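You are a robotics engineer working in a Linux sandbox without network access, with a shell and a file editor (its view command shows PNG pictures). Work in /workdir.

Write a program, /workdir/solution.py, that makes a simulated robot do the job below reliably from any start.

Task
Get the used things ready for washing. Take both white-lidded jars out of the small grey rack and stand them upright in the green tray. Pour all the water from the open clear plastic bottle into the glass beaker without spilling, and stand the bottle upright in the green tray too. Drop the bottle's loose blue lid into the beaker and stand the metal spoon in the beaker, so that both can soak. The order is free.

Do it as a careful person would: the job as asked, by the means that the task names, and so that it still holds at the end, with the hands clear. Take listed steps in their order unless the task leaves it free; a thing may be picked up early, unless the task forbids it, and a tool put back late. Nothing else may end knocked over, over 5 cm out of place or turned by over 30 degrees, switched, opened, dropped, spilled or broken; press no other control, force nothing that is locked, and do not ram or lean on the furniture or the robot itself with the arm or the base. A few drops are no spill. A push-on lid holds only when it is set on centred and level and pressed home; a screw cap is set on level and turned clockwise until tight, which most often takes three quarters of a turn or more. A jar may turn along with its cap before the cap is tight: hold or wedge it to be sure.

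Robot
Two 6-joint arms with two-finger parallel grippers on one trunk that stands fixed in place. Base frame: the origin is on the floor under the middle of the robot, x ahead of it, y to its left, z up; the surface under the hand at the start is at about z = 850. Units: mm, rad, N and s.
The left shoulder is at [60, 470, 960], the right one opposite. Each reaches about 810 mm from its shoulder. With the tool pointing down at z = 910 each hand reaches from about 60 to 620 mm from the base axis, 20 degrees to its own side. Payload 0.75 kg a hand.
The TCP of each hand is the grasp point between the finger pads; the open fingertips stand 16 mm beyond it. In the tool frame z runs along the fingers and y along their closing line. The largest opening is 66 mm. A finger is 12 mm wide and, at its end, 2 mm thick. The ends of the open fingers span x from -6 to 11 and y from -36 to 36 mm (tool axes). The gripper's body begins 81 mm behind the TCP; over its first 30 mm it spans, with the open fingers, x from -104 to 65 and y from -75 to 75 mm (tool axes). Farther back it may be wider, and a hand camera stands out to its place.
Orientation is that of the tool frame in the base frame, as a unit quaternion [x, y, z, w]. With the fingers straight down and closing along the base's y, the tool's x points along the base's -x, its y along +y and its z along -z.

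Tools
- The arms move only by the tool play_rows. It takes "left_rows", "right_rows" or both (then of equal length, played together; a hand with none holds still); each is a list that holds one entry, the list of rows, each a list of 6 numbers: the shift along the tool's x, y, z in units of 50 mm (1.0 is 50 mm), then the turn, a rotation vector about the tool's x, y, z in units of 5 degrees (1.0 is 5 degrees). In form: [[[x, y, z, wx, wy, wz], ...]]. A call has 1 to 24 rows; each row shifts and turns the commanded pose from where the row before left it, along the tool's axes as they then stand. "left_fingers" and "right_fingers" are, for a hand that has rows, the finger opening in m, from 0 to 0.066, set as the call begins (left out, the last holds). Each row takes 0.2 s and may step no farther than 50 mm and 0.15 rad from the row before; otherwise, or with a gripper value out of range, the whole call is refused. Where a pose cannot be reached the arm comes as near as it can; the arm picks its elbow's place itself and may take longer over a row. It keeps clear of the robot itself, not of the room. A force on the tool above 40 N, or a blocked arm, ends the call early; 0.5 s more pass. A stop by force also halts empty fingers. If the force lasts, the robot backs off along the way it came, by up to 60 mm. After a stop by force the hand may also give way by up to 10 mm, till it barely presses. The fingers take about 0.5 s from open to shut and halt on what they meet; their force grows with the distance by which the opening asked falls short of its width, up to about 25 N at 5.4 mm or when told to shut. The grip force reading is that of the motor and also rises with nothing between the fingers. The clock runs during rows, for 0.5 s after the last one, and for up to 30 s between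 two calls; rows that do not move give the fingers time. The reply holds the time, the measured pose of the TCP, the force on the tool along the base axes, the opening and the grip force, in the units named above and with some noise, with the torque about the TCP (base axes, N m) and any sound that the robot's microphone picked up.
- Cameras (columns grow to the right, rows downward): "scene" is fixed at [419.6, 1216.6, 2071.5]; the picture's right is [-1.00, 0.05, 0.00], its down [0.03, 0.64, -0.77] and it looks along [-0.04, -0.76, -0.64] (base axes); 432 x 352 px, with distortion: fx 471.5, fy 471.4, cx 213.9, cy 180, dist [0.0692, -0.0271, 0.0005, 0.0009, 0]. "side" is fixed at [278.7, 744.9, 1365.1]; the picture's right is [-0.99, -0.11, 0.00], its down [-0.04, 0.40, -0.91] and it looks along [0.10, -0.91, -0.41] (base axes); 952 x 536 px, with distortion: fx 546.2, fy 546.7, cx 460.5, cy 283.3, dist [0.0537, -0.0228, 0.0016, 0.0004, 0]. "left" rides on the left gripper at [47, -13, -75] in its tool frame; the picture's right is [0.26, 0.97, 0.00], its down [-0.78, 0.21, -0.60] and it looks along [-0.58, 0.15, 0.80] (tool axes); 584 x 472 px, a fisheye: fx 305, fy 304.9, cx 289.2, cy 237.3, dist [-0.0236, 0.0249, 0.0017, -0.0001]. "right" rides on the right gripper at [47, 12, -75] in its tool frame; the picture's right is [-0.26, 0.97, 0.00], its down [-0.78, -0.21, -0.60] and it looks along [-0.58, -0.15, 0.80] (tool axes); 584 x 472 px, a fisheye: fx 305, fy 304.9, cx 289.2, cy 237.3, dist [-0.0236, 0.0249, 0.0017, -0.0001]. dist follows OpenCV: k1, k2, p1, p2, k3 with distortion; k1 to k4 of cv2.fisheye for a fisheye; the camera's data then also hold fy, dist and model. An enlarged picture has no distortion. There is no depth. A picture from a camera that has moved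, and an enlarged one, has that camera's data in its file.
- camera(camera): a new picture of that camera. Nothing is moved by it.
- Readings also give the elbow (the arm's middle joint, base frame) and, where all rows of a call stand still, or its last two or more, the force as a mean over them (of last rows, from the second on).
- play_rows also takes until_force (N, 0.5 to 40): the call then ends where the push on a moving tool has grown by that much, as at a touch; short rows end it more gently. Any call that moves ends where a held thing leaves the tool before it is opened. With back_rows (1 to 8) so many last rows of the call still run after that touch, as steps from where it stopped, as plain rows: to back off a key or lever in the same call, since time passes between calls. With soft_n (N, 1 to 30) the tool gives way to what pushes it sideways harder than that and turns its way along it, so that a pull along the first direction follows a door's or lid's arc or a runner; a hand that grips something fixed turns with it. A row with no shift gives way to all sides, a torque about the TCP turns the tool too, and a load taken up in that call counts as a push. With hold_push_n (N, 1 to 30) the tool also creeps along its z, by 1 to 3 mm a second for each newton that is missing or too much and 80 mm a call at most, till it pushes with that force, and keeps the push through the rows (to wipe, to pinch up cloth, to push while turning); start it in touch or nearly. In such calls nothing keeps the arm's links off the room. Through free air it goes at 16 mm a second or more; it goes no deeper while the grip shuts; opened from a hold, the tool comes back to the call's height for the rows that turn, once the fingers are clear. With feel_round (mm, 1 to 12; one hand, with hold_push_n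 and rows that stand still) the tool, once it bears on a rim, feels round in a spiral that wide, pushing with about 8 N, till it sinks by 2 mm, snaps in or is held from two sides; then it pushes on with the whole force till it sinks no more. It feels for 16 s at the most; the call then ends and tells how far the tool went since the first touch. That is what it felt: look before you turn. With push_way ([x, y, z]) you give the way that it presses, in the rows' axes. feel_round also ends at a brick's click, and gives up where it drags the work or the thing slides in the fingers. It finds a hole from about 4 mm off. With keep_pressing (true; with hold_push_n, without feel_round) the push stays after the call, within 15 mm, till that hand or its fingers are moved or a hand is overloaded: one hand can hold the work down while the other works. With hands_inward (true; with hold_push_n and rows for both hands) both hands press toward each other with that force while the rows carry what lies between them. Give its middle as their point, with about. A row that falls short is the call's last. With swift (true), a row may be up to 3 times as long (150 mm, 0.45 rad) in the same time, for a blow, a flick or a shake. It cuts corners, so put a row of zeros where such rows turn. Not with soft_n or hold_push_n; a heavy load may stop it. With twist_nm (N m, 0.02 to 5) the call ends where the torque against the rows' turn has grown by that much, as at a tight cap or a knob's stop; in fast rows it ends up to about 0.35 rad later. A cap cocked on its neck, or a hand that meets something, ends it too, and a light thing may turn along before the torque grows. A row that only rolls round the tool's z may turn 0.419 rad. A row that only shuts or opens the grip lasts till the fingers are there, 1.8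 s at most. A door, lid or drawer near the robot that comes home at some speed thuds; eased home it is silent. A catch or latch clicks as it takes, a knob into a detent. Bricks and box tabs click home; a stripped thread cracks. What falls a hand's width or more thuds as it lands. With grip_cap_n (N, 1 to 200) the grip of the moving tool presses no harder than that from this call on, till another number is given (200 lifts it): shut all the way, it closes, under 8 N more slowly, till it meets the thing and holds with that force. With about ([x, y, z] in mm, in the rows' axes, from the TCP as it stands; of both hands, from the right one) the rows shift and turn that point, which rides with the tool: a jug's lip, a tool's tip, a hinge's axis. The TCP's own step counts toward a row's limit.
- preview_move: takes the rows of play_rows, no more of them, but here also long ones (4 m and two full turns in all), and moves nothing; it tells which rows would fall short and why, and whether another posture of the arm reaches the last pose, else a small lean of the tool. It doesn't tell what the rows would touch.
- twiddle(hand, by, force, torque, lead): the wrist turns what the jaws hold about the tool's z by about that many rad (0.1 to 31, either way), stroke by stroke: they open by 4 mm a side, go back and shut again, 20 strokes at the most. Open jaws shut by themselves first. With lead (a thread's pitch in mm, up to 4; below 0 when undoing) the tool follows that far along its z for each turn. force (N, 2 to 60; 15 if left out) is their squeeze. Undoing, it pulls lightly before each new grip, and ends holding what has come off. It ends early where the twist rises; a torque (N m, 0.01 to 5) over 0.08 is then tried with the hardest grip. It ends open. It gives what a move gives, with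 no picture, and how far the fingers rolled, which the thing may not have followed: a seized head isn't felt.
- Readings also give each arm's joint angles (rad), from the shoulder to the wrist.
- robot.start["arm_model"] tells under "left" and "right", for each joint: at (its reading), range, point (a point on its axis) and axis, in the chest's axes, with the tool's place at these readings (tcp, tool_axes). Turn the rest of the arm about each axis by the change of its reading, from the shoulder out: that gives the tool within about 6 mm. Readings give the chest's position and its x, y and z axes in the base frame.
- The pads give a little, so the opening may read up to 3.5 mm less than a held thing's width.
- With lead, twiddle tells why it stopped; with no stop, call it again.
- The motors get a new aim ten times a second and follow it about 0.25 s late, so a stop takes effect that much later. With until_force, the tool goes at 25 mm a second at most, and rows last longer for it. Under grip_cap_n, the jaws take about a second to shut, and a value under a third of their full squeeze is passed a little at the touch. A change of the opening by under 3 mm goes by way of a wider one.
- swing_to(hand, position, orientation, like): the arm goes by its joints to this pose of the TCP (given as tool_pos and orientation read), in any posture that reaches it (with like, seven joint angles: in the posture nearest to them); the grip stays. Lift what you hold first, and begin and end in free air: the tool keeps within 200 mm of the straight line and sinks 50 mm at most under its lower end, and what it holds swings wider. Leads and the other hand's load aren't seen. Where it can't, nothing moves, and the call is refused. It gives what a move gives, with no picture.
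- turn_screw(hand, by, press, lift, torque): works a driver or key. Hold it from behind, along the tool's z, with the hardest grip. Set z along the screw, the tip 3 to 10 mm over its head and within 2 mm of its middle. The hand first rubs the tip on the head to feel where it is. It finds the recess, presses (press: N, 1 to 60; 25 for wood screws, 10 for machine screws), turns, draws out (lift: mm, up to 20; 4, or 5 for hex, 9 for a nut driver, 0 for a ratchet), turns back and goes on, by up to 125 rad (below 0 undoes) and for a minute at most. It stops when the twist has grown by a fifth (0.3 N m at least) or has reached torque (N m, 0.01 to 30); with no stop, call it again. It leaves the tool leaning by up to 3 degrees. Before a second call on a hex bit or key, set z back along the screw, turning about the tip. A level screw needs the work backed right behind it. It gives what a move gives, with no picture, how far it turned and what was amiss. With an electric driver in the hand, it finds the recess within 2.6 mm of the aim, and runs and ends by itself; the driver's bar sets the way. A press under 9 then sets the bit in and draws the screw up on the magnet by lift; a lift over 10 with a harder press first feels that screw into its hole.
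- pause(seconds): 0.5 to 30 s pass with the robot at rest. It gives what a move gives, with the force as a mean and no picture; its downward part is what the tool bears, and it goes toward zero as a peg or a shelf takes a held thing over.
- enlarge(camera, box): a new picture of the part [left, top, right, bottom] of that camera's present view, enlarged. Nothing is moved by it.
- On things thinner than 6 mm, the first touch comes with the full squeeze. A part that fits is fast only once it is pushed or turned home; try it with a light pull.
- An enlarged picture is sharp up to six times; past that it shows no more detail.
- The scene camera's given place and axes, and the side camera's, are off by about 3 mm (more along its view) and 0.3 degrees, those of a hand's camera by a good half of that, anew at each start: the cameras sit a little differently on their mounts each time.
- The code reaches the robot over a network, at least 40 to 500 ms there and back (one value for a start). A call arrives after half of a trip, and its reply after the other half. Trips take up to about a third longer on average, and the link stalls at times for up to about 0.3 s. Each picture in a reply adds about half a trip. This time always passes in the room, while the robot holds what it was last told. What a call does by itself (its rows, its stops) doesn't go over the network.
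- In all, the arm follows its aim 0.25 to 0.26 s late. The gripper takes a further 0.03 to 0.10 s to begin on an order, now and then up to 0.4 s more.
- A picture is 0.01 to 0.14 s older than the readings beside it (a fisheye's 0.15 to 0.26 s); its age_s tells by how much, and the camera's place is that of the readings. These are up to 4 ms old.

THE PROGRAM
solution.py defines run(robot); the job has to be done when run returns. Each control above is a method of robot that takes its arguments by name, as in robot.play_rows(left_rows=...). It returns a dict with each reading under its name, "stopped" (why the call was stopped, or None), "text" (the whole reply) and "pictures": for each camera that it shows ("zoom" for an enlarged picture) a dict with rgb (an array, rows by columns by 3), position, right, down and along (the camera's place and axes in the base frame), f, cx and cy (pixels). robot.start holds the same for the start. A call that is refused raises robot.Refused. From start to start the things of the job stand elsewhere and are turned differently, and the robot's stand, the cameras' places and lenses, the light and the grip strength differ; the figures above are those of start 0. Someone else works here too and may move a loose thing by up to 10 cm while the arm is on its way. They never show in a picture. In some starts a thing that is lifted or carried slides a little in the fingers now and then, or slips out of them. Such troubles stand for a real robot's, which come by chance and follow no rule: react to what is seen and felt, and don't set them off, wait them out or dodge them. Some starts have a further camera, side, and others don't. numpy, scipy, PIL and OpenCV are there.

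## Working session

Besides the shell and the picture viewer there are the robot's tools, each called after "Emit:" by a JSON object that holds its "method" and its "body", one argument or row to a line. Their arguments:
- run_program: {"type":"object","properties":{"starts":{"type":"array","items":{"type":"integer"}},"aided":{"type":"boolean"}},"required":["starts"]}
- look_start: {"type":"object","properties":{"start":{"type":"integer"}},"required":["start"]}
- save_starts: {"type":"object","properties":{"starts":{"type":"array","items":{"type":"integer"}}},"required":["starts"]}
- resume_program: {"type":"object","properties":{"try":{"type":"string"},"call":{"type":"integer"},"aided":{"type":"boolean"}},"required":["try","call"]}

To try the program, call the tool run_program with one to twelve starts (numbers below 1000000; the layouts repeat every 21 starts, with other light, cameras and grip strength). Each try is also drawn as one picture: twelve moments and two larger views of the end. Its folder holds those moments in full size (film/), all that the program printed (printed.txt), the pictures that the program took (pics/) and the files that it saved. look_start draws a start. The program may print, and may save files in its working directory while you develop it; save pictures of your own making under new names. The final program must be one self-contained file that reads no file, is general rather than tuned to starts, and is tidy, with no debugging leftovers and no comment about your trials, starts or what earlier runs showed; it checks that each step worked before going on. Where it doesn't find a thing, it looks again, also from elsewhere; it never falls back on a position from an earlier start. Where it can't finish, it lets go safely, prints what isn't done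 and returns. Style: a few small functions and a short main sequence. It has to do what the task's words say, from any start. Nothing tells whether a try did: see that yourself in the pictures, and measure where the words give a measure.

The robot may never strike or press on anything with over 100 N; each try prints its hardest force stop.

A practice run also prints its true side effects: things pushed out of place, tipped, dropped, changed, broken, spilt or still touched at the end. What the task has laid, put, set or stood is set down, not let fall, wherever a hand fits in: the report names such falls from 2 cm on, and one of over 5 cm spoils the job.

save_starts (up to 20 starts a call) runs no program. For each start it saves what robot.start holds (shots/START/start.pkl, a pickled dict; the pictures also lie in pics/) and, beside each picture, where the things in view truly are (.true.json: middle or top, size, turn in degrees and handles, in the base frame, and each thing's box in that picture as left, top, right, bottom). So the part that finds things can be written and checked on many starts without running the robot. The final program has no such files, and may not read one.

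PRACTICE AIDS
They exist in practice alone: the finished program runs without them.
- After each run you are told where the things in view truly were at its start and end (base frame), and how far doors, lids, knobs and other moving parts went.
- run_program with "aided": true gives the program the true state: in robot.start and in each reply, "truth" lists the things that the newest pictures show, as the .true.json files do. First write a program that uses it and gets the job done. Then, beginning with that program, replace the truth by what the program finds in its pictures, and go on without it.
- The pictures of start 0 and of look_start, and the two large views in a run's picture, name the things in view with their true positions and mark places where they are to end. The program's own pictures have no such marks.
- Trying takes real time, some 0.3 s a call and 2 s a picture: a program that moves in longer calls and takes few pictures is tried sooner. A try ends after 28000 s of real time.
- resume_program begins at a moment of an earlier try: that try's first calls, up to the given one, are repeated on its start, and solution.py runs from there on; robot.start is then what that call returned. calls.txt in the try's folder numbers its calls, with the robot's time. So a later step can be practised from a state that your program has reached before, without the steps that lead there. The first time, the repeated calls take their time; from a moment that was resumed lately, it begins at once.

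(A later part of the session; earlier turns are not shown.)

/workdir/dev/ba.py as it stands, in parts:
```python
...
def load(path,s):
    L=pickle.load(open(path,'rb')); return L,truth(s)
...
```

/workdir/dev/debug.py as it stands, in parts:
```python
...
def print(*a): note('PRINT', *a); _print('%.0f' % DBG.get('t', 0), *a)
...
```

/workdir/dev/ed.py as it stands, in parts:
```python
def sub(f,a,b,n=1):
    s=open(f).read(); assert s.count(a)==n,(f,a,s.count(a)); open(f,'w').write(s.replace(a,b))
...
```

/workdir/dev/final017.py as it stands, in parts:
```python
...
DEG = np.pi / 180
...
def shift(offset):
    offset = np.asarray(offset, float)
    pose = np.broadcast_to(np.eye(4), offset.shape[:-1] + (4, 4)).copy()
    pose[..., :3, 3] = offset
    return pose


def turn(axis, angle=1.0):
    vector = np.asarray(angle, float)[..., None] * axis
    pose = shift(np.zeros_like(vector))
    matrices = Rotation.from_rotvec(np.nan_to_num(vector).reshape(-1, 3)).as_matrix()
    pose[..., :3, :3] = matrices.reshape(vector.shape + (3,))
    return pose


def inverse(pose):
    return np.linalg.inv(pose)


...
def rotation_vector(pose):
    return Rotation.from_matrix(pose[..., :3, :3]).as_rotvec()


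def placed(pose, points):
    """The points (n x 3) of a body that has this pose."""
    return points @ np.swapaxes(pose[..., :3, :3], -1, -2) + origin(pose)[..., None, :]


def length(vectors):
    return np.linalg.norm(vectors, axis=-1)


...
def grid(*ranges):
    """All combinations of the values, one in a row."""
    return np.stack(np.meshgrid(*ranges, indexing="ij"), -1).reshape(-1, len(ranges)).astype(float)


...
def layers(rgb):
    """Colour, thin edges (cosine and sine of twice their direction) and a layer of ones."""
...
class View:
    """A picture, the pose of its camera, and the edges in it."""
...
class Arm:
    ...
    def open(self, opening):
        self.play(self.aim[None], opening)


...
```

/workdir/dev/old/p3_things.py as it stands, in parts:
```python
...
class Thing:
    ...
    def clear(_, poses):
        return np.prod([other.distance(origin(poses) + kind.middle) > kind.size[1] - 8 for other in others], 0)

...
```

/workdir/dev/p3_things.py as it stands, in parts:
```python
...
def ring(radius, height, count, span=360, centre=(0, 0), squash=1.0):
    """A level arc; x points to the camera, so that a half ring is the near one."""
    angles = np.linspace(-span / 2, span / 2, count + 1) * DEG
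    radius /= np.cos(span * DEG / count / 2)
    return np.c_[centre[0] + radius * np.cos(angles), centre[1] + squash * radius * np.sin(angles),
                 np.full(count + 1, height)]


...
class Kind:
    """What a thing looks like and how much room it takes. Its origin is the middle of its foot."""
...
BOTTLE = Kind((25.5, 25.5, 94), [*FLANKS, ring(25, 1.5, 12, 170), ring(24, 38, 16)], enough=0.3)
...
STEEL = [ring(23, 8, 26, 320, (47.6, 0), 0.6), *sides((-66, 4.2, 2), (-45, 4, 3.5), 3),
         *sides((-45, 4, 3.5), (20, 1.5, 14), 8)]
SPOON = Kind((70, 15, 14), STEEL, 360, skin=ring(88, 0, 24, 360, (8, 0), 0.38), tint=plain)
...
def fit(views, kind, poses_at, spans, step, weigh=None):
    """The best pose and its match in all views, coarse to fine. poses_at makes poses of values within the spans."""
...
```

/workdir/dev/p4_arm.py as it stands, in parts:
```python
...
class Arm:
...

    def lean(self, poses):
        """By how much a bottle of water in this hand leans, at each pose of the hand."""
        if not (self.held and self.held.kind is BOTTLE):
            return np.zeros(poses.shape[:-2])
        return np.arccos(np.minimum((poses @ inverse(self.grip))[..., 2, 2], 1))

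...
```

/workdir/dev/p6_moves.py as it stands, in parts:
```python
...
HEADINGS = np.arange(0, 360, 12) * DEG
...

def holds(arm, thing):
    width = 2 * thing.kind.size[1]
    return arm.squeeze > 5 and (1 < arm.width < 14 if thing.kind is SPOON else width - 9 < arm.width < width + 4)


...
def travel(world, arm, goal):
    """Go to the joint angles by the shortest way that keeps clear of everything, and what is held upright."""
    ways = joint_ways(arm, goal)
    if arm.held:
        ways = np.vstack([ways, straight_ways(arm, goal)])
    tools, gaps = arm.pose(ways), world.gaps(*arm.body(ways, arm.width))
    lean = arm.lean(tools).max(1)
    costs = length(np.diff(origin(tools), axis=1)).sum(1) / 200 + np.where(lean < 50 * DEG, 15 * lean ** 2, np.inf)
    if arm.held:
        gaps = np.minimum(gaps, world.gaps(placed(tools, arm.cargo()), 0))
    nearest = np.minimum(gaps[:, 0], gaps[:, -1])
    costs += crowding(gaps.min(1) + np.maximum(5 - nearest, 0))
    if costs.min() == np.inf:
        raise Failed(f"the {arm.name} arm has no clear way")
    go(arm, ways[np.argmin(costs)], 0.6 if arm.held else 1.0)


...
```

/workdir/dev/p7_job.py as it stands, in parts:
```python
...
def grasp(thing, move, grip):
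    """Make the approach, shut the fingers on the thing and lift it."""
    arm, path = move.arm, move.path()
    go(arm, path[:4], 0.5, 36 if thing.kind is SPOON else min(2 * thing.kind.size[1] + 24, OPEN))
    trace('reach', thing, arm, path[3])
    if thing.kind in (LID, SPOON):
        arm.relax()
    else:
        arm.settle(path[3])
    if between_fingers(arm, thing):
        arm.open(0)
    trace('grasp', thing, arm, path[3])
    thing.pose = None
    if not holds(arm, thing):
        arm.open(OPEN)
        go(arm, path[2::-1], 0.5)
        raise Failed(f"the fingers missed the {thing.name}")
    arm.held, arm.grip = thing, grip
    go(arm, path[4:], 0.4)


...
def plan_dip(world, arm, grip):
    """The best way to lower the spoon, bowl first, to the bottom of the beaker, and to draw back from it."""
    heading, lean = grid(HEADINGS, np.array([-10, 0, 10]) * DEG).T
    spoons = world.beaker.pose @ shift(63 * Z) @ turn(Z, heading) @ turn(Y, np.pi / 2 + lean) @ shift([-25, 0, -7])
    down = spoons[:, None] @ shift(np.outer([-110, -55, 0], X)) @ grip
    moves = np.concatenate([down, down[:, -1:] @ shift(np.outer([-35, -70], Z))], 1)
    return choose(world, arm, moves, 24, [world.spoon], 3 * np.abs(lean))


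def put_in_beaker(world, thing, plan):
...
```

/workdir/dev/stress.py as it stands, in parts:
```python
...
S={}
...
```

View /workdir/dev/out.png

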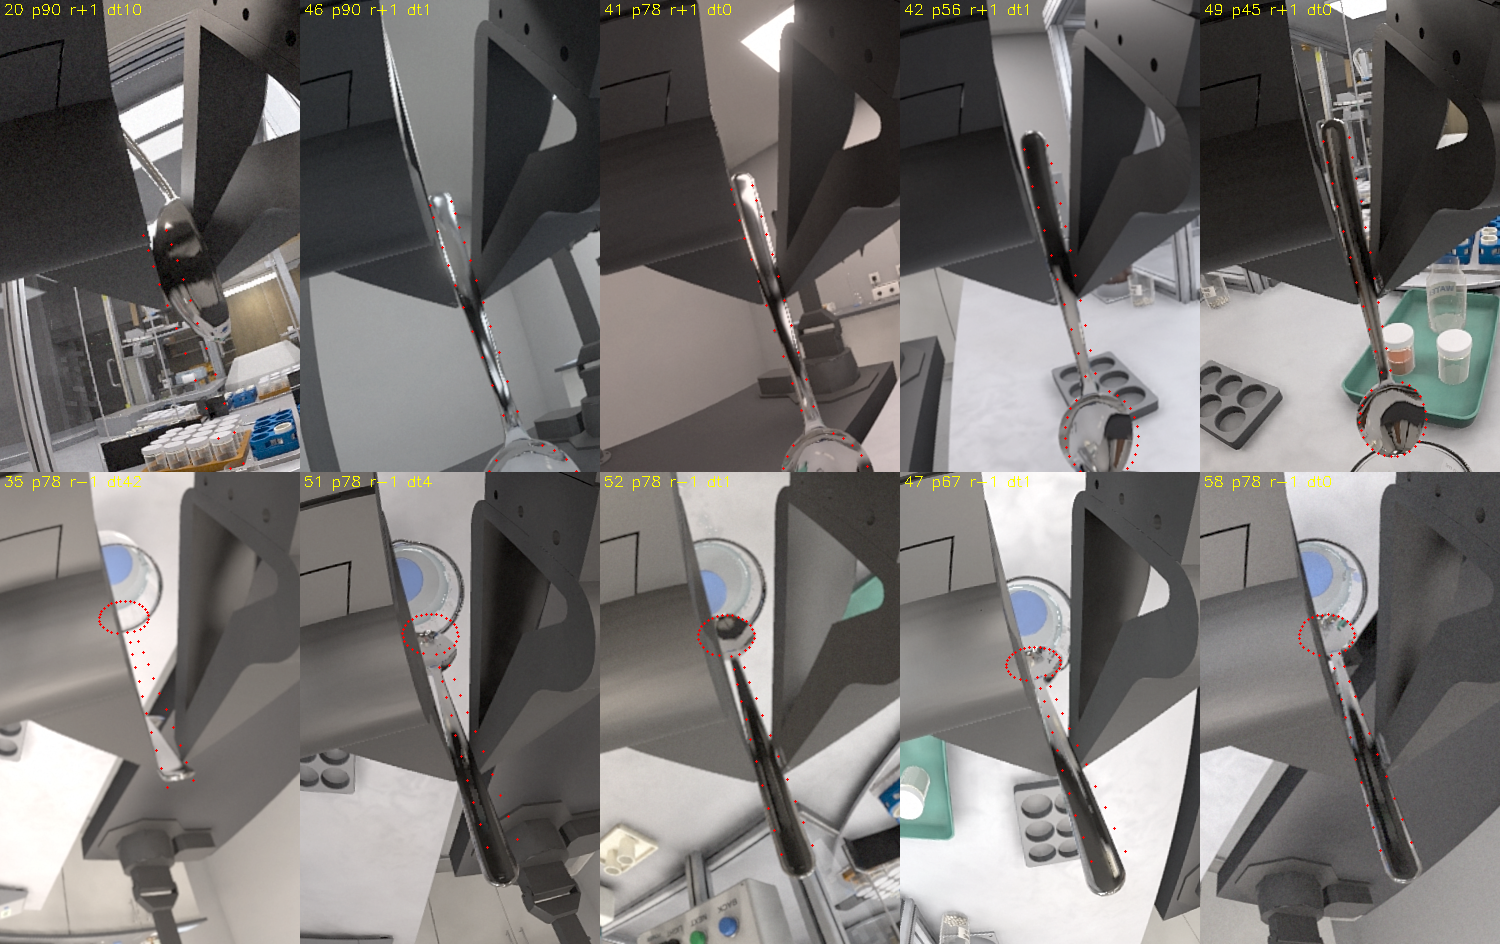

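```bash
cd /workdir/dev; cp old17/p7_job.py p7_job.py; cat > dipfit.py <<'E'
import sys,pickle,cv2,numpy as np,time
from tv import *
D=pickle.load(open('dips.pkl','rb')); ims=[]
K=Kind(SPOON.size,[STEEL[0],ring(4.2,2,10,180,(-65.5,0))*[1,1,1]@np.diag([-1,1,1])+[-131,0,0]]+list(STEEL[1:]),360)
def heldfit(cam,mount,grip,w,show=None):
    v=View(cam,layers(cam['rgb'])); v.frame=mount
    r,c=np.indices(v.clear.shape[:2]); v.clear[np.hypot(c-cam['cx'],r-cam['cy'])>1.04*cam['f']]=0
    def poses(x): return shift(14*Z+np.outer(x[:,3],Y))@turn(Y,x[:,0]/50*np.sign(grip[0,0])*SG)@turn(Z,x[:,2]/50)@shift(-14*Z)@inverse(grip)@shift(np.outer(x[:,1],X))
    P,s=fit([v],K,poses,(18,8,2,1),1.5)
    E=grip@P; tip=placed(E,np.array([[70.,0,8]]))[0]-[70,0,8]
    return np.arcsin(-E[2,0])/DEG,tip,s,v,P
SG=1
if __name__=='__main__':
  for c in D:
    if c['run'] in('011_start20','012_start35'): continue
    t=time.time(); a,tip,s,v,P=heldfit(c['cam'],c['mount'],c['grip'],c['w'])
    print(c['run'],'p%.0f r%+d'%(np.arcsin(-c['grip'][2,2])/DEG,np.sign(c['grip'][0,0])),'true dt %.0f tip %.0f'%(c['dt'],c['d'][2]-70*np.sin(c['dt']*DEG)),'| fit %.0f'%a,tip.round(0),'s %.2f'%s,'%.1fs'%(time.time()-t))
E
python3 dipfit.py
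```

```text
011_start12 p78 r-1 true dt -1 tip -0 | fit 0 [-1.  3. -1.] s 0.46 0.2s
011_start15 p58 r+1 true dt 1 tip -5 | fit 4 [ 5.  4. -7.] s 0.48 0.2s
011_start16 p78 r-1 true dt 0 tip -1 | fit -20 [-10.  -3.  40.] s 0.45 0.2s
011_start17 p78 r+1 true dt -0 tip -4 | fit 15 [  5.   7. -33.] s 0.38 0.2s
011_start19 p45 r+1 true dt -1 tip 0 | fit -0 [3. 2. 1.] s 0.73 0.2s
011_start21 p58 r+1 true dt -0 tip 1 | fit -2 [-2. -0.  3.] s 0.78 0.2s
011_start22 p45 r+1 true dt 1 tip -3 | fit 0 [ 2. -1. -0.] s 0.68 0.2s
011_start8 p78 r+1 true dt 1 tip 0 | fit -17 [-9. -5. 32.] s 0.56 0.2s
012_start29 p78 r+1 true dt 0 tip 6 | fit 19 [  3.   6. -42.] s 0.57 0.2s
012_start30 p78 r-1 true dt 3 tip -4 | fit -20 [-15.   2.  37.] s 0.35 0.2s
012_start31 p78 r-1 true dt 0 tip -8 | fit 2 [-5. -2. -4.] s 0.52 0.2s
012_start32 p78 r-1 true dt -0 tip -1 | fit 1 [ 4.  0. -1.] s 0.51 0.3s
012_start33 p78 r-1 true dt 4 tip -12 | fit 6 [ -2.   1. -12.] s 0.44 0.2s
012_start34 p45 r+1 true dt 1 tip -7 | fit -1 [ 4. -0.  1.] s 0.61 0.2s
012_start36 p58 r+1 true dt -0 tip -4 | fit -21 [-15.  -4.  35.] s 0.72 0.2s
012_start37 p78 r-1 true dt -1 tip 1 | fit 1 [-1. -2. -2.] s 0.52 0.2s
012_start38 p78 r+1 true dt -0 tip -4 | fit -22 [-15.  -5.  42.] s 0.54 0.2s
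012_start39 p58 r+1 true dt 1 tip -5 | fit 4 [ 4.  6. -8.] s 0.68 0.2s
012_start40 p45 r+1 true dt 0 tip -4 | fit 1 [ 1.  1. -1.] s 0.70 0.2s
013_start30 p78 r-1 true dt 4 tip -11 | fit 5 [-1.  4. -9.] s 0.42 0.2s
013_start33 p78 r-1 true dt 1 tip -7 | fit 1 [ 2.  0. -2.] s 0.44 0.2s
013_start35 p56 r+1 true dt 0 tip 0 | fit 3 [ 1. -1. -5.] s 0.65 0.2s
013_start41 p78 r+1 true dt 0 tip 0 | fit -5 [-3. -0.  7.] s 0.74 0.2s
013_start42 p56 r+1 true dt 1 tip -7 | fit 2 [ 2. -2. -3.] s 0.68 0.2s
013_start43 p56 r+1 true dt 0 tip -4 | fit -9 [-2. -2. 14.] s 0.73 0.2s
013_start45 p56 r+1 true dt 0 tip 5 | fit -5 [ 3. -2.  8.] s 0.59 0.2s
013_start46 p90 r+1 true dt 1 tip 2 | fit -3 [-2. -1.  5.] s 0.67 0.2s
013_start47 p67 r-1 true dt 1 tip -2 | fit -21 [-7. -4. 33.] s 0.44 0.2s
013_start48 p78 r-1 true dt 0 tip -2 | fit 1 [-5. -0. -2.] s 0.44 0.2s
013_start49 p45 r+1 true dt 0 tip -3 | fit 1 [ 1. -0. -1.] s 0.71 0.2s
014_start44 p78 r-1 true dt 0 tip -0 | fit -1 [ 1. -0.  1.] s 0.47 0.2s
014_start50 p67 r+1 true dt 1 tip -3 | fit 2 [ 1.  0. -4.] s 0.64 0.2s
014_start51 p78 r-1 true dt 4 tip -13 | fit -22 [-12.  -0.  35.] s 0.40 0.2s
014_start52 p78 r-1 true dt 1 tip -1 | fit 0 [-0. -0. -1.] s 0.54 0.2s
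014_start53 p90 r+1 true dt 3 tip -10 | fit -2 [-4. -2.  3.] s 0.76 0.2s
014_start54 p78 r-1 true dt 1 tip -1 | fit -0 [-1. -1.  0.] s 0.48 0.2s
014_start55 p56 r+1 true dt 1 tip 3 | fit -1 [ 5. -0.  2.] s 0.54 0.2s
014_start56 p78 r-1 true dt 0 tip -5 | fit 2 [-2. -1. -3.] s 0.52 0.2s
014_start57 p56 r+1 true dt 1 tip -5 | fit -8 [-1. -3. 13.] s 0.65 0.2s
014_start58 p78 r-1 true dt 0 tip 2 | fit -1 [-3. -1.  2.] s 0.45 0.2s
014_start59 p78 r+1 true dt 3 tip -6 | fit 5 [ 2.  3. -8.] s 0.59 0.2s
014_start60 p56 r+1 true dt 0 tip 3 | fit -1 [1. 2. 1.] s 0.70 0.2s
```

```bash
cd /workdir/dev; cat > dipfit2.py <<'E'
import sys,pickle,cv2,numpy as np,time
from tv import *
D=[c for c in pickle.load(open('dips.pkl','rb')) if c['run'] not in('011_start20','012_start35')]
END=ring(-4.2,2,10,180,(-65.5,0))
def go(K,hide,prior):
  out=[]
  for c in D:
    cam,grip=c['cam'],c['grip']
    v=View(cam,layers(cam['rgb'])); v.frame=c['mount']
    r,cc=np.indices(v.clear.shape[:2]); v.clear[np.hypot(cc-cam['cx'],r-cam['cy'])>1.04*cam['f']]=0
    piv=placed(grip,np.array([[0,0,13.]]))[0]
    def poses(x): return inverse(grip)@shift(piv+np.outer(x[:,3],Y))@turn(Y,(x[:,0]+8)/50)@turn(Z,x[:,2]/50)@shift(-piv+np.outer(x[:,1],X))
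    w=lambda P:1/(1+(length(rotation_vector(grip@P))/prior)**2)
    P,s=fit([v],K,poses,(12,6,1.5,1),1.5,w)
    E=grip@P; tip=placed(E,np.array([[70.,0,8]]))[0]-[70,0,8]
    out.append((np.arcsin(-E[2,0])/DEG-c['dt'],s,np.sign(grip[0,0])))
  o=np.array(out); return o
for name,K in(('bowl+end',Kind(SPOON.size,[STEEL[0],END],360)),('all',Kind(SPOON.size,[END,*STEEL],360)),('bowl',Kind(SPOON.size,[STEEL[0]],360))):
  for prior in(9,0.6):
    o=go(K,0,prior); print(name,prior,'r+',o[o[:,2]>0,0].round().astype(int),'r-',o[o[:,2]<0,0].round().astype(int),'s %.2f..%.2f'%(o[:,1].min(),o[:,1].max()))
E
python3 dipfit2.py
```

```text
bowl+end 9 r+ [ 1 23  0 -2 -1 20 -5 -1 -2 25  4  0  3 -5  1  2 -6 -5  1  8 -6 -4 -4 14 -1] r- [ -6   4   8  -6   0 -10  -2   2   1  -6  -2  -1   2   0  -1   1  -1] s 0.15..0.74
bowl+end 0.6 r+ [ 1 -2  0 -2 -1 -1  0 -1 -2 -3  4  0  3 -4  1  2 -5 -5  1  7 -6 -3 -4 -6 -1] r- [ -6   4   1  -6   0 -10  -2   2   1  -6  -2  -1   2   0  -1   1  -1] s 0.13..0.74
all 9 r+ [ 3 14  0 -2 -1 23  4 -1 -3 24  4  0  3 -5  0  2 -6 -3  1 -3 -5 -2 -6  2 -1] r- [ 1  2 -6  2  1  2  2  1  1 -6  1 -1  2  0 -1  1 -1] s 0.26..0.78
all 0.6 r+ [ 3  0  0 -2 -1 -7  1 -1 -3  7  0  0  3 -5  1  2 -6 -3  1 -3 -5 -2 -2  1 -1] r- [ 1  2 -6  2  1  2  2  1  1  1  1 -1  2  0 -1  1 -1] s 0.26..0.78
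bowl 9 r+ [ 3 24  1  6 -1 22 21 17  6 24  6  0  2  4  1  2  0  9  0 17 -3 -5  1 14  1] r- [-5  3 -4 -6 -2 -8 -3  4  0  1  1 -1  4  0 -2  0  3] s 0.13..0.78
bowl 0.6 r+ [ 3 24  1  6 -1  4 21 -1  3 21  6  0  2  4  1  2  0  7  0 -1 -3 -5  1  0  1] r- [-5  3 -4  4 -2 -8 -3  4  0  1  1 -1  4  0 -2  0  2] s 0.12..0.78
```

```bash
cd /workdir/dev; for n in "first jar" "second jar" lid bottle spoon; do echo -n "$n: "; grep -h " grasp $n " ../runs/01[2-4]_*/trace.txt | sed 's/.* w \([0-9.]*\) .*/\1/' | sort -n | awk '{a[NR]=$1} END{print a[1],a[2],a[int(NR/2)],a[NR-1],a[NR]}'; done; cat ed.py; cat build.sh stress.sh
python3 - <<'E'
from ed import *
sub('p6_moves.py','''def holds(arm, thing):
    width = 2 * thing.kind.size[1]
    return arm.squeeze > 5 and (1 < arm.width < 14 if thing.kind is SPOON else width - 9 < arm.width < width + 4)
''','''def pinch(thing):
    """The opening that gives the full squeeze. Shut further, the fingers would snap at a thing that slips."""
    return 0 if thing.kind is SPOON else 2 * thing.kind.size[1] - 10


def holds(arm, thing):
    return arm.squeeze > 5 and 1 < arm.width - pinch(thing) < 14
''')
sub('p6_moves.py','''    go(arm, ways[np.argmin(costs)], 0.6 if arm.held else 1.0)''','''    go(arm, ways[np.argmin(costs)], 0.3 if arm.has_water() else 0.6 if arm.held else 1.0)''')
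sub('p4_arm.py','''    def lean(self, poses):
        """By how much a bottle of water in this hand leans, at each pose of the hand."""
        if not (self.held and self.held.kind is BOTTLE):
''','''    def has_water(self):
        return self.held is not None and self.held.kind is BOTTLE

    def lean(self, poses):
        """By how much a bottle of water in this hand leans, at each pose of the hand."""
        if not self.has_water():
''')
sub('p7_job.py','        arm.open(0)\n','        arm.open(pinch(thing))\n')
sub('p7_job.py','''    """The best way to lower the spoon, bowl first, to the bottom of the beaker, and to draw back from it."""
    heading, lean = grid(HEADINGS, np.array([-10, 0, 10]) * DEG).T
    spoons = world.beaker.pose @ shift(63 * Z) @ turn(Z, heading) @ turn(Y, np.pi / 2 + lean) @ shift([-25, 0, -7])
    down = spoons[:, None] @ shift(np.outer([-110, -55, 0], X)) @ grip
''','''    """The best way to lower the spoon, bowl first, to the bottom of the beaker, and to draw back from it.

    Its tip goes down on the hand's side of the middle, since a bowl that sags in the fingers lies farther out.
    """
    heading, lean = grid(HEADINGS, np.array([-10, 0, 10]) * DEG).T
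    spoons = world.beaker.pose @ turn(Z, heading) @ shift([8, 0, 19]) @ turn(Y, np.pi / 2 + lean) @ shift([-70, 0, -7])
    down = shift(np.outer([110, 55, 0], Z)) @ spoons[:, None] @ grip
''')
E
grep -n "fingers\|width" stress.py | head -20
```

```text
first jar: 26.6 32.0 33.1 34.6 34.7
second jar: 31.9 32.1 33.2 35.0 35.1
lid: 36.3 36.4 36.7 37.2 37.3
bottle: 47.1 47.3 48.6 50.1 50.2
spoon: 5.8 5.9 6.8 35.6 35.6
def sub(f,a,b,n=1):
    s=open(f).read(); assert s.count(a)==n,(f,a,s.count(a)); open(f,'w').write(s.replace(a,b))
def between(f,a,b,new):
    s=open(f).read(); i=s.index(a); j=s.index(b,i) if b else len(s); open(f,'w').write(s[:i]+new+s[j:])
#!/bin/sh
# build.sh debug [shots] | final
cd /workdir/dev
if [ "$1" = final ]; then cat p[0-9]_*.py | grep -v '^ *trace(' > ../solution.py
else cat p[0-9]_*.py debug.py > ../solution.py; echo "SHOTS = ${2:-0}" >> ../solution.py; fi
python3 -c "compile(open('/workdir/solution.py').read(),'s','exec')"; wc -l ../solution.py
m=$(( ($1+$2)/2 )); (OMP_NUM_THREADS=1 python3 stress.py $1 $m $3 > a.txt & OMP_NUM_THREADS=1 python3 stress.py $m $2 $3 > b.txt; wait); cat a.txt b.txt > stress.txt; echo "ok $(grep -c ' ok ' stress.txt) fail $(grep -c FAIL stress.txt)"; grep -e FAIL -e Trouble stress.txt | cut -c1-330
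17:        self.width,self.squeeze=opening,0
21:                    self.width,self.squeeze=(6 if n=='spoon' else 2*S['things'][n].kind.size[1]-2),20; S['held'][self.name]=(n,inverse(self.pose())@P); S['true'][n]=None; break
31:        for finger in fingers(self.width-3): v.hide(np.vstack([finger+X,finger[-6:]*[1,1.2,1.45]]))
74:tv.between_fingers=lambda arm,t: length(origin(S['true'][t.name]-t.pose))<10
```

```bash
cd /workdir/dev; time sh stress.sh 0 42
```

```text
Still running in the background as job /tmp/bash_jobs.1000/3d51f7b1d778 (pid 11212).
```

```bash
cd /workdir/dev; wc -l a.txt b.txt; cut -c1-160 a.txt b.txt | head -50
```

```text
   14 a.txt
   12 b.txt
   26 total
0 L0 FAIL a10/304 bot:r a10/306 bot:r a10/314 bot:r a10/328 bot:r a10/308 bot:r a10/303 bot:r a10/297 bot:r a10/307 bot:r a10/299 bot:r a10/294 bot:r a10/314 bo
1 L1 FAIL a18/323 bot:r a18/323 bot:r a18/323 bot:r a18/323 bot:r a18/323 bot:r a18/323 bot:r a18/323 bot:r a18/323 bot:r a18/323 bot:r a18/323 bot:r a18/323 bo
2 L2 FAIL a17/142 bot:l a16/142 bot:l a17/145 bot:l a18/178 bot:r a16/142 bot:l a16/142 bot:l a17/144 bot:r a16/142 bot:r a17/142 bot:r a16/142 bot:r a16/142 bo
3 L3 FAIL a15/186 bot:r a15/188 bot:r a15/186 bot:r a15/186 bot:r a15/186 bot:r a15/188 bot:r a15/186 bot:r a15/187 bot:r a15/197 bot:r a15/186 bot:r a15/186 bo
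4 L4 FAIL a9/132 bot:r a9/132 bot:r a9/132 bot:r a9/132 bot:r a9/132 bot:r a9/132 bot:r a9/132 bot:r a9/132 bot:r a9/132 bot:r a9/132 bot:r a9/132 bot:r a9/132 
5 L5 FAIL a14/112 bot:r a14/112 bot:r a14/112 bot:r a14/112 bot:r a14/112 bot:r a14/112 bot:r a14/112 bot:r a14/112 bot:r a14/112 bot:r a14/112 bot:r a14/112 bo
6 L6 FAIL a8/173 bot:r a8/173 bot:r a8/173 bot:r a8/173 bot:r a8/173 bot:r a8/173 bot:r a8/173 bot:r a8/173 bot:r a8/173 bot:r a8/173 bot:r a8/173 bot:r a8/173 
7 L7 FAIL a10/192 bot:r a10/192 bot:r a9/187 bot:r a10/193 bot:r a10/192 bot:r a10/192 bot:r a10/193 bot:r a10/193 bot:r a10/193 bot:r a10/192 bot:r a10/193 bot
8 L8 FAIL a11/220 bot:r a10/220 bot:r a11/220 bot:r a10/220 bot:r a10/220 bot:r a10/220 bot:r a11/220 bot:r a11/220 bot:r a11/220 bot:r a10/220 bot:r a11/220 bo
9 L9 FAIL a7/404 bot:l a7/410 bot:l a7/404 bot:l a7/385 bot:l a7/414 bot:l a7/402 bot:l a7/411 bot:l a7/419 bot:l a7/416 bot:l a7/416 bot:l a7/393 bot:l a7/392 
10 L10 FAIL a8/270 bot:r a8/270 bot:r a8/270 bot:r a8/269 bot:r a8/270 bot:r a8/270 bot:r a8/269 bot:r a8/270 bot:r a8/269 bot:r a8/269 bot:r a8/269 bot:r a8/27
11 L11 FAIL a14/466 bot:r a14/466 bot:r a14/465 bot:r a14/466 bot:r a14/465 bot:r a14/466 bot:r a14/466 bot:r a14/466 bot:r a14/464 bot:r a14/465 bot:r a14/465 
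12 L12 FAIL a20/281 bot:r a20/281 bot:r a20/281 bot:r a20/281 bot:r a20/281 bot:r a20/281 bot:r a20/281 bot:r a20/281 bot:r a20/281 bot:r a20/281 bot:r a20/281 
13 L13 FAIL a13/241 bot:r a13/245 bot:r a13/245 bot:r a13/244 bot:r a13/244 bot:r a13/246 bot:r a13/242 bot:r a13/244 bot:r a13/244 bot:r a13/247 bot:r a13/246 
21 L0 FAIL a11/254 bot:r a11/250 bot:r a11/250 bot:r a11/252 bot:r a11/251 bot:r a11/256 bot:r a11/263 bot:r a11/260 bot:r a11/254 bot:r a11/254 bot:r a11/251 b
22 L1 FAIL a20/335 bot:r a20/334 bot:r a20/335 bot:r a20/335 bot:r a20/334 bot:r a20/334 bot:r a20/335 bot:r a20/334 bot:r a20/334 bot:r a20/335 bot:r a20/334 b
23 L2 FAIL a19/489 bot:r a19/489 bot:r a19/489 bot:r a19/489 bot:r a19/489 bot:r a19/489 bot:r a19/489 bot:r a19/489 bot:r a19/489 bot:r a19/489 bot:r a19/489 b
24 L3 FAIL a14/184 bot:r a14/184 bot:r a14/184 bot:r a14/184 bot:r a14/184 bot:r a14/184 bot:r a14/184 bot:r a14/184 bot:r a14/184 bot:r a14/184 bot:r a14/184 b
25 L4 FAIL a9/156 bot:r a9/156 bot:r a9/156 bot:r a9/156 bot:r a9/156 bot:r a9/156 bot:r a9/156 bot:r a9/156 bot:r a9/156 bot:r a9/156 bot:r a9/156 bot:r a9/157
26 L5 FAIL a14/104 bot:r a14/104 bot:r a14/104 bot:r a14/104 bot:r a14/104 bot:r a15/104 bot:r a14/104 bot:r a15/104 bot:r a14/104 bot:r a14/104 bot:r a14/104 b
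27 L6 FAIL a9/190 bot:r a9/190 bot:r a9/190 bot:r a9/190 bot:r a9/190 bot:r a9/190 bot:r a9/190 bot:r a9/190 bot:r a9/190 bot:r a9/190 bot:r a9/190 bot:r a9/190
28 L7 FAIL a10/177 bot:r a10/177 bot:r a10/177 bot:r a10/177 bot:r a10/177 bot:r a10/177 bot:r a10/177 bot:r a10/177 bot:r a10/177 bot:r a10/177 bot:r a10/177 b
29 L8 FAIL a10/237 bot:r a10/237 bot:r a10/237 bot:r a10/237 bot:r a10/236 bot:r a10/236 bot:r a10/237 bot:r a10/237 bot:r a10/237 bot:r a10/237 bot:r a10/237 b
30 L9 FAIL a7/393 bot:l a7/393 bot:l a7/392 bot:l a7/393 bot:l a7/394 bot:l a7/393 bot:l a7/393 bot:l a7/393 bot:l a7/395 bot:l a7/397 bot:l a7/394 bot:l a7/393
31 L10 FAIL a8/277 bot:r a8/278 bot:r a8/282 bot:r a8/277 bot:r a8/283 bot:r a8/282 bot:r a8/282 bot:r a8/282 bot:r a8/282 bot:r a8/281 bot:r a8/282 bot:r a8/27
32 L11 FAIL a13/593 bot:r a13/600 bot:r a14/631 bot:r a14/600 bot:r a14/627 bot:r a14/605 bot:r a14/606 bot:r a14/610 bot:r a14/612 bot:r a14/607 bot:r a14/607 
```

```bash
cd /workdir/dev; cmp final017.py ../solution.py && echo "solution = final017"; sed -n 8,26p stress.py | cut -c1-240; head -1 stress.txt | rev | cut -c1-300 | rev; pgrep -fa stress.py
```

```text
solution = final017
    def pause(self,**k): pass
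tv.FRICTION*=0
def play(self,aims,opening=None):
    S['rows']+=len(aims)+3; self.joints=self.aim=aims[-1]; S['elbow']=min(S['elbow'],aims[:,2].min())
    if self.held and self.held.kind in (BOTTLE,JAR) and not S.get('pouring'):
        P=self.pose(aims)@inverse(self.grip); c=S['carry'].setdefault(self.held.name[:3],[0,0,0]); c[0]=max(c[0],P[:,2,3].max()-BENCH); c[1]=max(c[1],np.arccos(P[:,2,2].clip(-1,1)).max()/DEG); c[2]+=length(np.diff(origin(P),axis=0)).sum()
    if self.held and S.get('travel'):
        W=S['world']; S['gap']=min(S['gap'],W.gaps(placed(self.pose(aims[2:-2]),self.cargo()),0)[:,2:].min()) if len(aims)>5 else S['gap']
    if opening is not None:
        self.width,self.squeeze=opening,0
        if opening==0:
            for n,P in S['true'].items():
                if n not in('tray','rack','beaker') and P is not None and length((origin(self.pose())-placed(P,np.array([[-22.*(n=='spoon'),0,0]]))[0])[:2])<16:
                    self.width,self.squeeze=(6 if n=='spoon' else 2*S['things'][n].kind.size[1]-2),20; S['held'][self.name]=(n,inverse(self.pose())@P); S['true'][n]=None; break
        elif self.name in S['held']:
            n,rel=S['held'].pop(self.name); P=self.pose()@rel
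            if n in('lid','spoon'): S['in'].append(n)
            else: S['true'][n]=shift([*origin(P)[:2],BENCH+4*(Thing('',TRAY,S['true']['tray']).margin(origin(P))>0)])
    return Nonebash: rev: command not found
bash: rev: command not found
```

```bash
cd /workdir/dev; python3 - <<'E'
from ed import *
sub('stress.py',"        if opening==0:\n","        if self.name not in S['held'] and round(opening,1) in (0,41,26.6,28):\n")
E
time sh stress.sh 0 42
```

```text
ok 42 fail 0
real	6m9.626s
user	11m13.212s
sys	0m16.846s
```

```bash
cd /workdir/dev; ./build.sh debug 0
```

```text
1401 ../solution.py
```

Emit:
{"method": "run_program", "body": {
  "starts": [88,103,85],
  "aided": true
}}

```text
start 88: the program ran to its end; ended at 396 s after 211 calls; force stops 0; side effects: none; picture: runs/039_start88/film.png
truly, at the start (base frame, mm): rinse water bottle middle [525.0, -202.0, 897.0], turned -112.0 degrees; lab beaker middle [310.0, -52.0, 897.0], turned 94.0 degrees; jar tray top [596.0, 31.0, 854.0], turned -105.0 degrees; slurry jar middle [401.0, 180.0, 878.0], turned -90.0 degrees; sample jar middle [401.0, 100.0, 878.0], turned -50.0 degrees; water bottle lid middle [320.0, 40.0, 855.0], turned -90.0 degrees; powder spoon middle [301.0, -184.0, 857.0], turned -62.0 degrees; ethanol pump middle [595.0, 450.0, 1046.0], slid to -0.0 (shut 0.0, open 20.0); jar lid middle [401.0, 100.0, 901.0], turned -50.0 degrees; ethanol dispenser middle [571.0, 450.0, 936.0], turned -90.0 degrees; jar lid middle [401.0, 180.0, 901.0], turned -90.0 degrees; lab balance side door middle [490.0, 829.0, 1042.0], slid to 0.0 (shut 0.0, open 108.0); grit pot middle [600.0, 575.0, 880.0], turned -90.0 degrees
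truly, at the end (base frame, mm): rinse water bottle middle [580.0, -28.0, 901.0], turned -108.0 degrees; lab beaker middle [310.0, -52.0, 897.0], turned 94.0 degrees; jar tray top [596.0, 30.0, 854.0], turned -105.0 degrees; slurry jar middle [576.0, 66.0, 878.0], turned -115.0 degrees; sample jar middle [635.0, 56.0, 878.0], turned -86.0 degrees; water bottle lid middle [310.0, -62.0, 861.0], turned -106.0 degrees; powder spoon middle [304.0, -40.0, 922.0], turned -49.0 degrees; mixer time dial middle [379.0, -794.0, 888.0], turned to 0.0 degrees (shut 0.0, open 90.0); mixer start button middle [384.0, -753.0, 890.0], slid to -0.0 (shut 0.0, open 4.0)
truly, parts that move: ethanol pump slides from 0 (shut) to 20 (open) mm: -0 at the start, -0 to -0 on the way, -0 at the end; lab balance side door slides from 0 (shut) to 108 (open) mm: 0 at the start, 0 to 0 on the way, 0 at the end; lab balance tare button slides from 0 (shut) to 2 (open) mm: -0 at the start, -0 to -0 on the way, -0 at the end; mixer start button slides from 0 (shut) to 4 (open) mm: -0 at the start, -0 to -0 on the way, -0 at the end; mixer time dial turns from 0 (shut) to 90 (open) degrees: 0 at the start, 0 to 0 on the way, 0 at the end; back button slides from 0 (shut) to 4 (open) mm: -0 at the start, -0 to -0 on the way, -0 at the end; next button slides from 0 (shut) to 4 (open) mm: -0 at the start, -0 to -0 on the way, -0 at the end; cell light switch turns from 0 (shut) to 90 (open) degrees: 90 at the start, 90 to 90 on the way, 90 at the end
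306 Trouble: the spoon slipped out of the fingers
robot time 396, real 1189, calls 211

start 103: the program ran to its end; ended at 382 s after 181 calls; force stops 0; side effects: none; picture: runs/039_start103/film.png
truly, at the start (base frame, mm): rinse water bottle middle [573.0, -222.0, 897.0], turned -76.0 degrees; lab beaker middle [388.0, -16.0, 897.0], turned 139.0 degrees; jar tray top [609.0, -51.0, 854.0], turned 127.0 degrees; slurry jar middle [401.0, 230.0, 878.0], turned -90.0 degrees; sample jar middle [401.0, 150.0, 878.0], turned -50.0 degrees; water bottle lid middle [320.0, 90.0, 855.0], turned -90.0 degrees; powder spoon middle [331.0, -155.0, 857.0], turned 121.0 degrees; emergency stop button middle [580.0, -490.0, 1093.0], slid to 0.0 (shut 0.0, open 8.0); jar lid middle [401.0, 150.0, 901.0], turned -50.0 degrees; cell power switch middle [598.0, -490.0, 1016.0], turned to 90.0 degrees (shut 0.0, open 90.0); cell light switch middle [597.0, -435.0, 1016.0], turned to 90.0 degrees (shut 0.0, open 90.0); jar lid middle [401.0, 230.0, 901.0], turned -90.0 degrees; next button middle [602.0, -380.0, 1018.0], slid to -0.0 (shut 0.0, open 4.0); mixer hood middle [500.0, -695.0, 977.0], turned to -0.0 degrees (shut 0.0, open 80.0); back button middle [602.0, -325.0, 1018.0], slid to -0.0 (shut 0.0, open 4.0); mixer start button middle [384.0, -703.0, 890.0], slid to -0.0 (shut 0.0, open 4.0)
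truly, at the end (base frame, mm): rinse water bottle middle [628.0, -68.0, 901.0], turned -39.0 degrees; lab beaker middle [388.0, -16.0, 897.0], turned 139.0 degrees; jar tray top [607.0, -46.0, 854.0], turned 127.0 degrees; slurry jar middle [592.0, 26.0, 878.0], turned -66.0 degrees; sample jar middle [567.0, -39.0, 878.0], turned -74.0 degrees; water bottle lid middle [401.0, -20.0, 884.0], turned -72.0 degrees; powder spoon middle [392.0, -9.0, 914.0], turned -137.0 degrees; mixer time dial middle [379.0, -744.0, 888.0], turned to 0.0 degrees (shut 0.0, open 90.0); mixer start button middle [384.0, -703.0, 890.0], slid to -0.0 (shut 0.0, open 4.0); lab balance side door middle [490.0, 879.0, 1042.0], slid to 0.0 (shut 0.0, open 108.0)
truly, parts that move: emergency stop button slides from 0 (shut) to 8 (open) mm: 0 at the start, 0 to 0 on the way, 0 at the end; cell power switch turns from 0 (shut) to 90 (open) degrees: 90 at the start, 90 to 90 on the way, 90 at the end; cell light switch turns from 0 (shut) to 90 (open) degrees: 90 at the start, 90 to 90 on the way, 90 at the end; next button slides from 0 (shut) to 4 (open) mm: -0 at the start, -0 to -0 on the way, -0 at the end; mixer hood turns from 0 (shut) to 80 (open) degrees: -0 at the start, -0 to -0 on the way, -0 at the end; back button slides from 0 (shut) to 4 (open) mm: -0 at the start, -0 to -0 on the way, -0 at the end; mixer start button slides from 0 (shut) to 4 (open) mm: -0 at the start, -0 to -0 on the way, -0 at the end; lab balance tare button slides from 0 (shut) to 2 (open) mm: -0 at the start, -0 to -0 on the way, -0 at the end
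robot time 381, real 1132, calls 181

start 85: the program ran to its end; ended at 371 s after 198 calls; force stops 0; side effects: none; picture: runs/039_start85/film.png
truly, at the start (base frame, mm): rinse water bottle middle [538.0, -228.0, 897.0], turned -179.0 degrees; lab beaker middle [407.0, 11.0, 897.0], turned 14.0 degrees; jar tray top [563.0, -72.0, 854.0], turned -79.0 degrees; slurry jar middle [451.0, 230.0, 878.0], turned -90.0 degrees; sample jar middle [451.0, 150.0, 878.0], turned -50.0 degrees; water bottle lid middle [370.0, 90.0, 855.0], turned -90.0 degrees; powder spoon middle [384.0, -237.0, 857.0], turned 124.0 degrees; emergency stop button middle [630.0, -490.0, 1093.0], slid to 0.0 (shut 0.0, open 8.0); ethanol pump middle [645.0, 500.0, 1046.0], slid to -0.0 (shut 0.0, open 20.0); cell power switch middle [648.0, -490.0, 1016.0], turned to 90.0 degrees (shut 0.0, open 90.0); cell light switch middle [647.0, -435.0, 1016.0], turned to 90.0 degrees (shut 0.0, open 90.0); jar lid middle [451.0, 230.0, 901.0], turned -90.0 degrees; mixer hood middle [550.0, -695.0, 977.0], turned to -0.0 degrees (shut 0.0, open 80.0); next button middle [652.0, -380.0, 1018.0], slid to -0.0 (shut 0.0, open 4.0); mixer cup middle [550.0, -695.0, 940.0], turned to -0.0 degrees (shut 0.0, open 360.0); crucible middle [583.0, -490.0, 872.0], turned -53.0 degrees
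truly, at the end (base frame, mm): rinse water bottle middle [545.0, -105.0, 901.0], turned 112.0 degrees; lab beaker middle [407.0, 11.0, 897.0], turned 14.0 degrees; jar tray top [563.0, -72.0, 854.0], turned -80.0 degrees; slurry jar middle [520.0, -12.0, 878.0], turned -90.0 degrees; sample jar middle [588.0, -32.0, 878.0], turned -112.0 degrees; water bottle lid middle [426.0, 6.0, 884.0], turned -118.0 degrees; powder spoon middle [423.0, 22.0, 919.0], turned -147.0 degrees; mixer time dial middle [429.0, -744.0, 888.0], turned to 0.0 degrees (shut 0.0, open 90.0)
truly, parts that move: emergency stop button slides from 0 (shut) to 8 (open) mm: 0 at the start, 0 to 0 on the way, 0 at the end; ethanol pump slides from 0 (shut) to 20 (open) mm: -0 at the start, -0 to -0 on the way, -0 at the end; cell power switch turns from 0 (shut) to 90 (open) degrees: 90 at the start, 90 to 90 on the way, 90 at the end; cell light switch turns from 0 (shut) to 90 (open) degrees: 90 at the start, 90 to 90 on the way, 90 at the end; mixer hood turns from 0 (shut) to 80 (open) degrees: -0 at the start, -0 to -0 on the way, -0 at the end; next button slides from 0 (shut) to 4 (open) mm: -0 at the start, -0 to -0 on the way, -0 at the end; mixer cup turns from 0 (shut) to 360 (open) degrees: -0 at the start, -0 to -0 on the way, -0 at the end; mixer time dial turns from 0 (shut) to 90 (open) degrees: 0 at the start, 0 to 0 on the way, 0 at the end
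robot time 370, real 1119, calls 198
```

```bash
cd /workdir/dev; cp final017.py ../solution.py; python3 - <<'E'
import pickle,glob
for f in sorted(glob.glob('/workdir/runs/039_*/log.pkl')):
    L=pickle.load(open(f,'rb')); print(f.split('/')[3])
    for e in L['events']:
        if e[0] in('grasp','stand','drop','dip','pour'):
            r=[c[2] for c in L['calls'][:e[1]] if 't' in c[2] and e[3]+'_width' in c[2]][-1]
            print('  ',e[0],e[2],e[3][0],r[e[3]+'_width'],r[e[3]+'_finger_force'],end=';')
    print()
E
grep -h "in hand\|TRUE moved\|STOP\|PRINT" ../runs/039_*/trace.txt | cut -c1-150
```

```text
039_start103
   grasp bottle r 49.6 27.4;   pour bottle r 49.3 27.8;   pour bottle r 49.0 26.2;   stand bottle r 49.0 26.9;   grasp first jar l 33.0 32.7;   stand first jar l 33.0 32.1;   grasp second jar r 33.6 30.8;   stand second jar r 33.6 31.0;   grasp lid r 37.1 31.0;   drop lid r 37.1 30.9;   grasp spoon r 5.8 32.6;   dip spoon r 5.8 33.2;
039_start85
   grasp bottle r 49.3 20.9;   pour bottle r 49.3 20.8;   pour bottle r 48.7 24.8;   stand bottle r 48.4 23.4;   grasp first jar l 32.9 24.8;   stand first jar l 32.9 24.6;   grasp second jar l 32.9 24.4;   stand second jar l 32.9 24.4;   grasp lid l 36.9 21.4;   drop lid l 36.9 20.4;   grasp spoon r 6.2 25.1;   dip spoon r 5.9 24.7;
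039_start88
   grasp bottle r 49.0 26.5;   pour bottle r 49.0 32.3;   pour bottle r 48.4 32.1;   stand bottle r 48.1 30.0;   grasp first jar l 33.6 32.5;   stand first jar l 33.6 32.4;   grasp second jar l 33.6 33.1;   stand second jar l 33.6 32.3;   grasp lid l 36.8 30.5;   drop lid l 36.8 30.7;   grasp spoon r 7.0 33.4;   grasp spoon r 6.7 32.5;   dip spoon r 6.7 33.1;
 80.0      in hand bottle call 28 [-0.5 -0.4 -0.4] tilt off 0 w 49.3 z 938.0
206.7      in hand first jar call 81 [-1.8 -0.7 -2. ] tilt off -0 w 33.0 z 924.0
224.7   TRUE moved call 93 rinse water bottle [630. -74. 901.] -> [628. -68. 901.] tilt 0
224.7   TRUE moved call 93 jar tray [609. -51. 864.] -> [607. -46. 854.] tilt None
224.7   TRUE moved call 93 slurry jar [594.  21. 878.] -> [592.  26. 878.] tilt 0
266.2      in hand second jar call 111 [-3.2 -1.1  0.5] tilt off 1 w 33.6 z 926.0
303.1      in hand lid call 136 [-1.6 -0.1 -2.1] tilt off 2 w 37.1 z 900.0
312.5   TRUE moved call 142 water bottle lid [388. -15. 963.] -> [389. -21. 874.] tilt 17
314.9   TRUE moved call 143 water bottle lid [389. -21. 874.] -> [392. -22. 894.] tilt 2
341.4      in hand spoon call 160 [ 1.8  0.1 -0.2] tilt off -0 w 5.8 z 902.0
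358.5   TRUE moved call 167 water bottle lid [394. -22. 859.] -> [401. -20. 885.] tilt 100
 74.9   TRUE moved call 31 rinse water bottle [ 538. -228.  897.] -> [ 542. -228.  897.] tilt 0
 76.9      in hand bottle call 32 [ 0.8 -3.1 -2.9] tilt off 0 w 49.3 z 938.0
 89.8      in hand bottle call 41 [ 2.6 -1.3  0.5] tilt off 0 w 49.3 z 983.0
 96.0      in hand bottle call 43 [0.3 2.  2. ] tilt off -1 w 48.7 z 1010.0
104.9      in hand bottle call 45 [ 1.5 -2.8 -0.2] tilt off -0 w 48.7 z 968.0
194.8   TRUE moved call 88 sample jar [451. 150. 878.] -> [451. 147. 878.] tilt 0
196.8      in hand first jar call 89 [-0.2 -0.4 -0.8] tilt off 1 w 32.9 z 921.0
237.3      in hand second jar call 114 [-1.1 -0.5 -0.8] tilt off 1 w 32.9 z 924.0
271.6   TRUE moved call 139 water bottle lid [372.  89. 856.] -> [368.  89. 897.] tilt 0
271.6      in hand lid call 139 [1.  0.1 2.5] tilt off -0 w 36.9 z 897.0
281.1   TRUE moved call 148 water bottle lid [408.   8. 959.] -> [414.   4. 875.] tilt 15
283.6   TRUE moved call 149 water bottle lid [414.   4. 875.] -> [417.   5. 894.] tilt 2
329.3      in hand spoon call 171 [1.9 1.5 0.9] tilt off 2 w 6.2 z 901.0
339.4      in hand spoon call 174 [-2.8  1.4 -0.1] tilt off 1 w 5.9 z 1048.0
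345.5   TRUE moved call 181 water bottle lid [416.   5. 859.] -> [426.   7. 884.] tilt 102
 77.0      in hand bottle call 30 [ 1.5  0.4 -0.9] tilt off 1 w 49.0 z 940.0
182.6   TRUE moved call 81 sample jar [401. 100. 878.] -> [401.  97. 879.] tilt 5
184.6      in hand first jar call 82 [-0.8  1.1 -1.4] tilt off 5 w 33.6 z 922.0
217.5      in hand second jar call 106 [-0.2 -0.3  1.3] tilt off 2 w 33.6 z 922.0
228.4   TRUE moved call 116 slurry jar [577.  69. 879.] -> [576.  66. 878.] tilt 0
250.3      in hand lid call 131 [ 0.2 -0.2  0.5] tilt off -0 w 36.8 z 900.0
259.6   TRUE moved call 138 water bottle lid [309. -51. 958.] -> [311. -59. 871.] tilt 14
262.2   TRUE moved call 139 water bottle lid [311. -59. 871.] -> [313. -61. 894.] tilt 2
305.8   TRUE moved call 161 powder spoon [ 301. -184.  857.] -> [ 297. -175.  857.] tilt 0
305.8      in hand spoon call 161 [ 9.2  0.3 46.7] tilt off -0 w 0.0 z 857.0
305.8 PRINT Trouble: the spoon slipped out of the fingers
306.5 STOP call 162 play_rows stopped in row 1 (right hand): the held thing left the tool; the commanded pose is now the measured one
356.9   TRUE moved call 188 powder spoon [ 296. -176.  857.] -> [ 296. -172.  903.] tilt 2
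356.9      in hand spoon call 188 [2.9 0.8 2.3] tilt off 1 w 6.7 z 903.0
```

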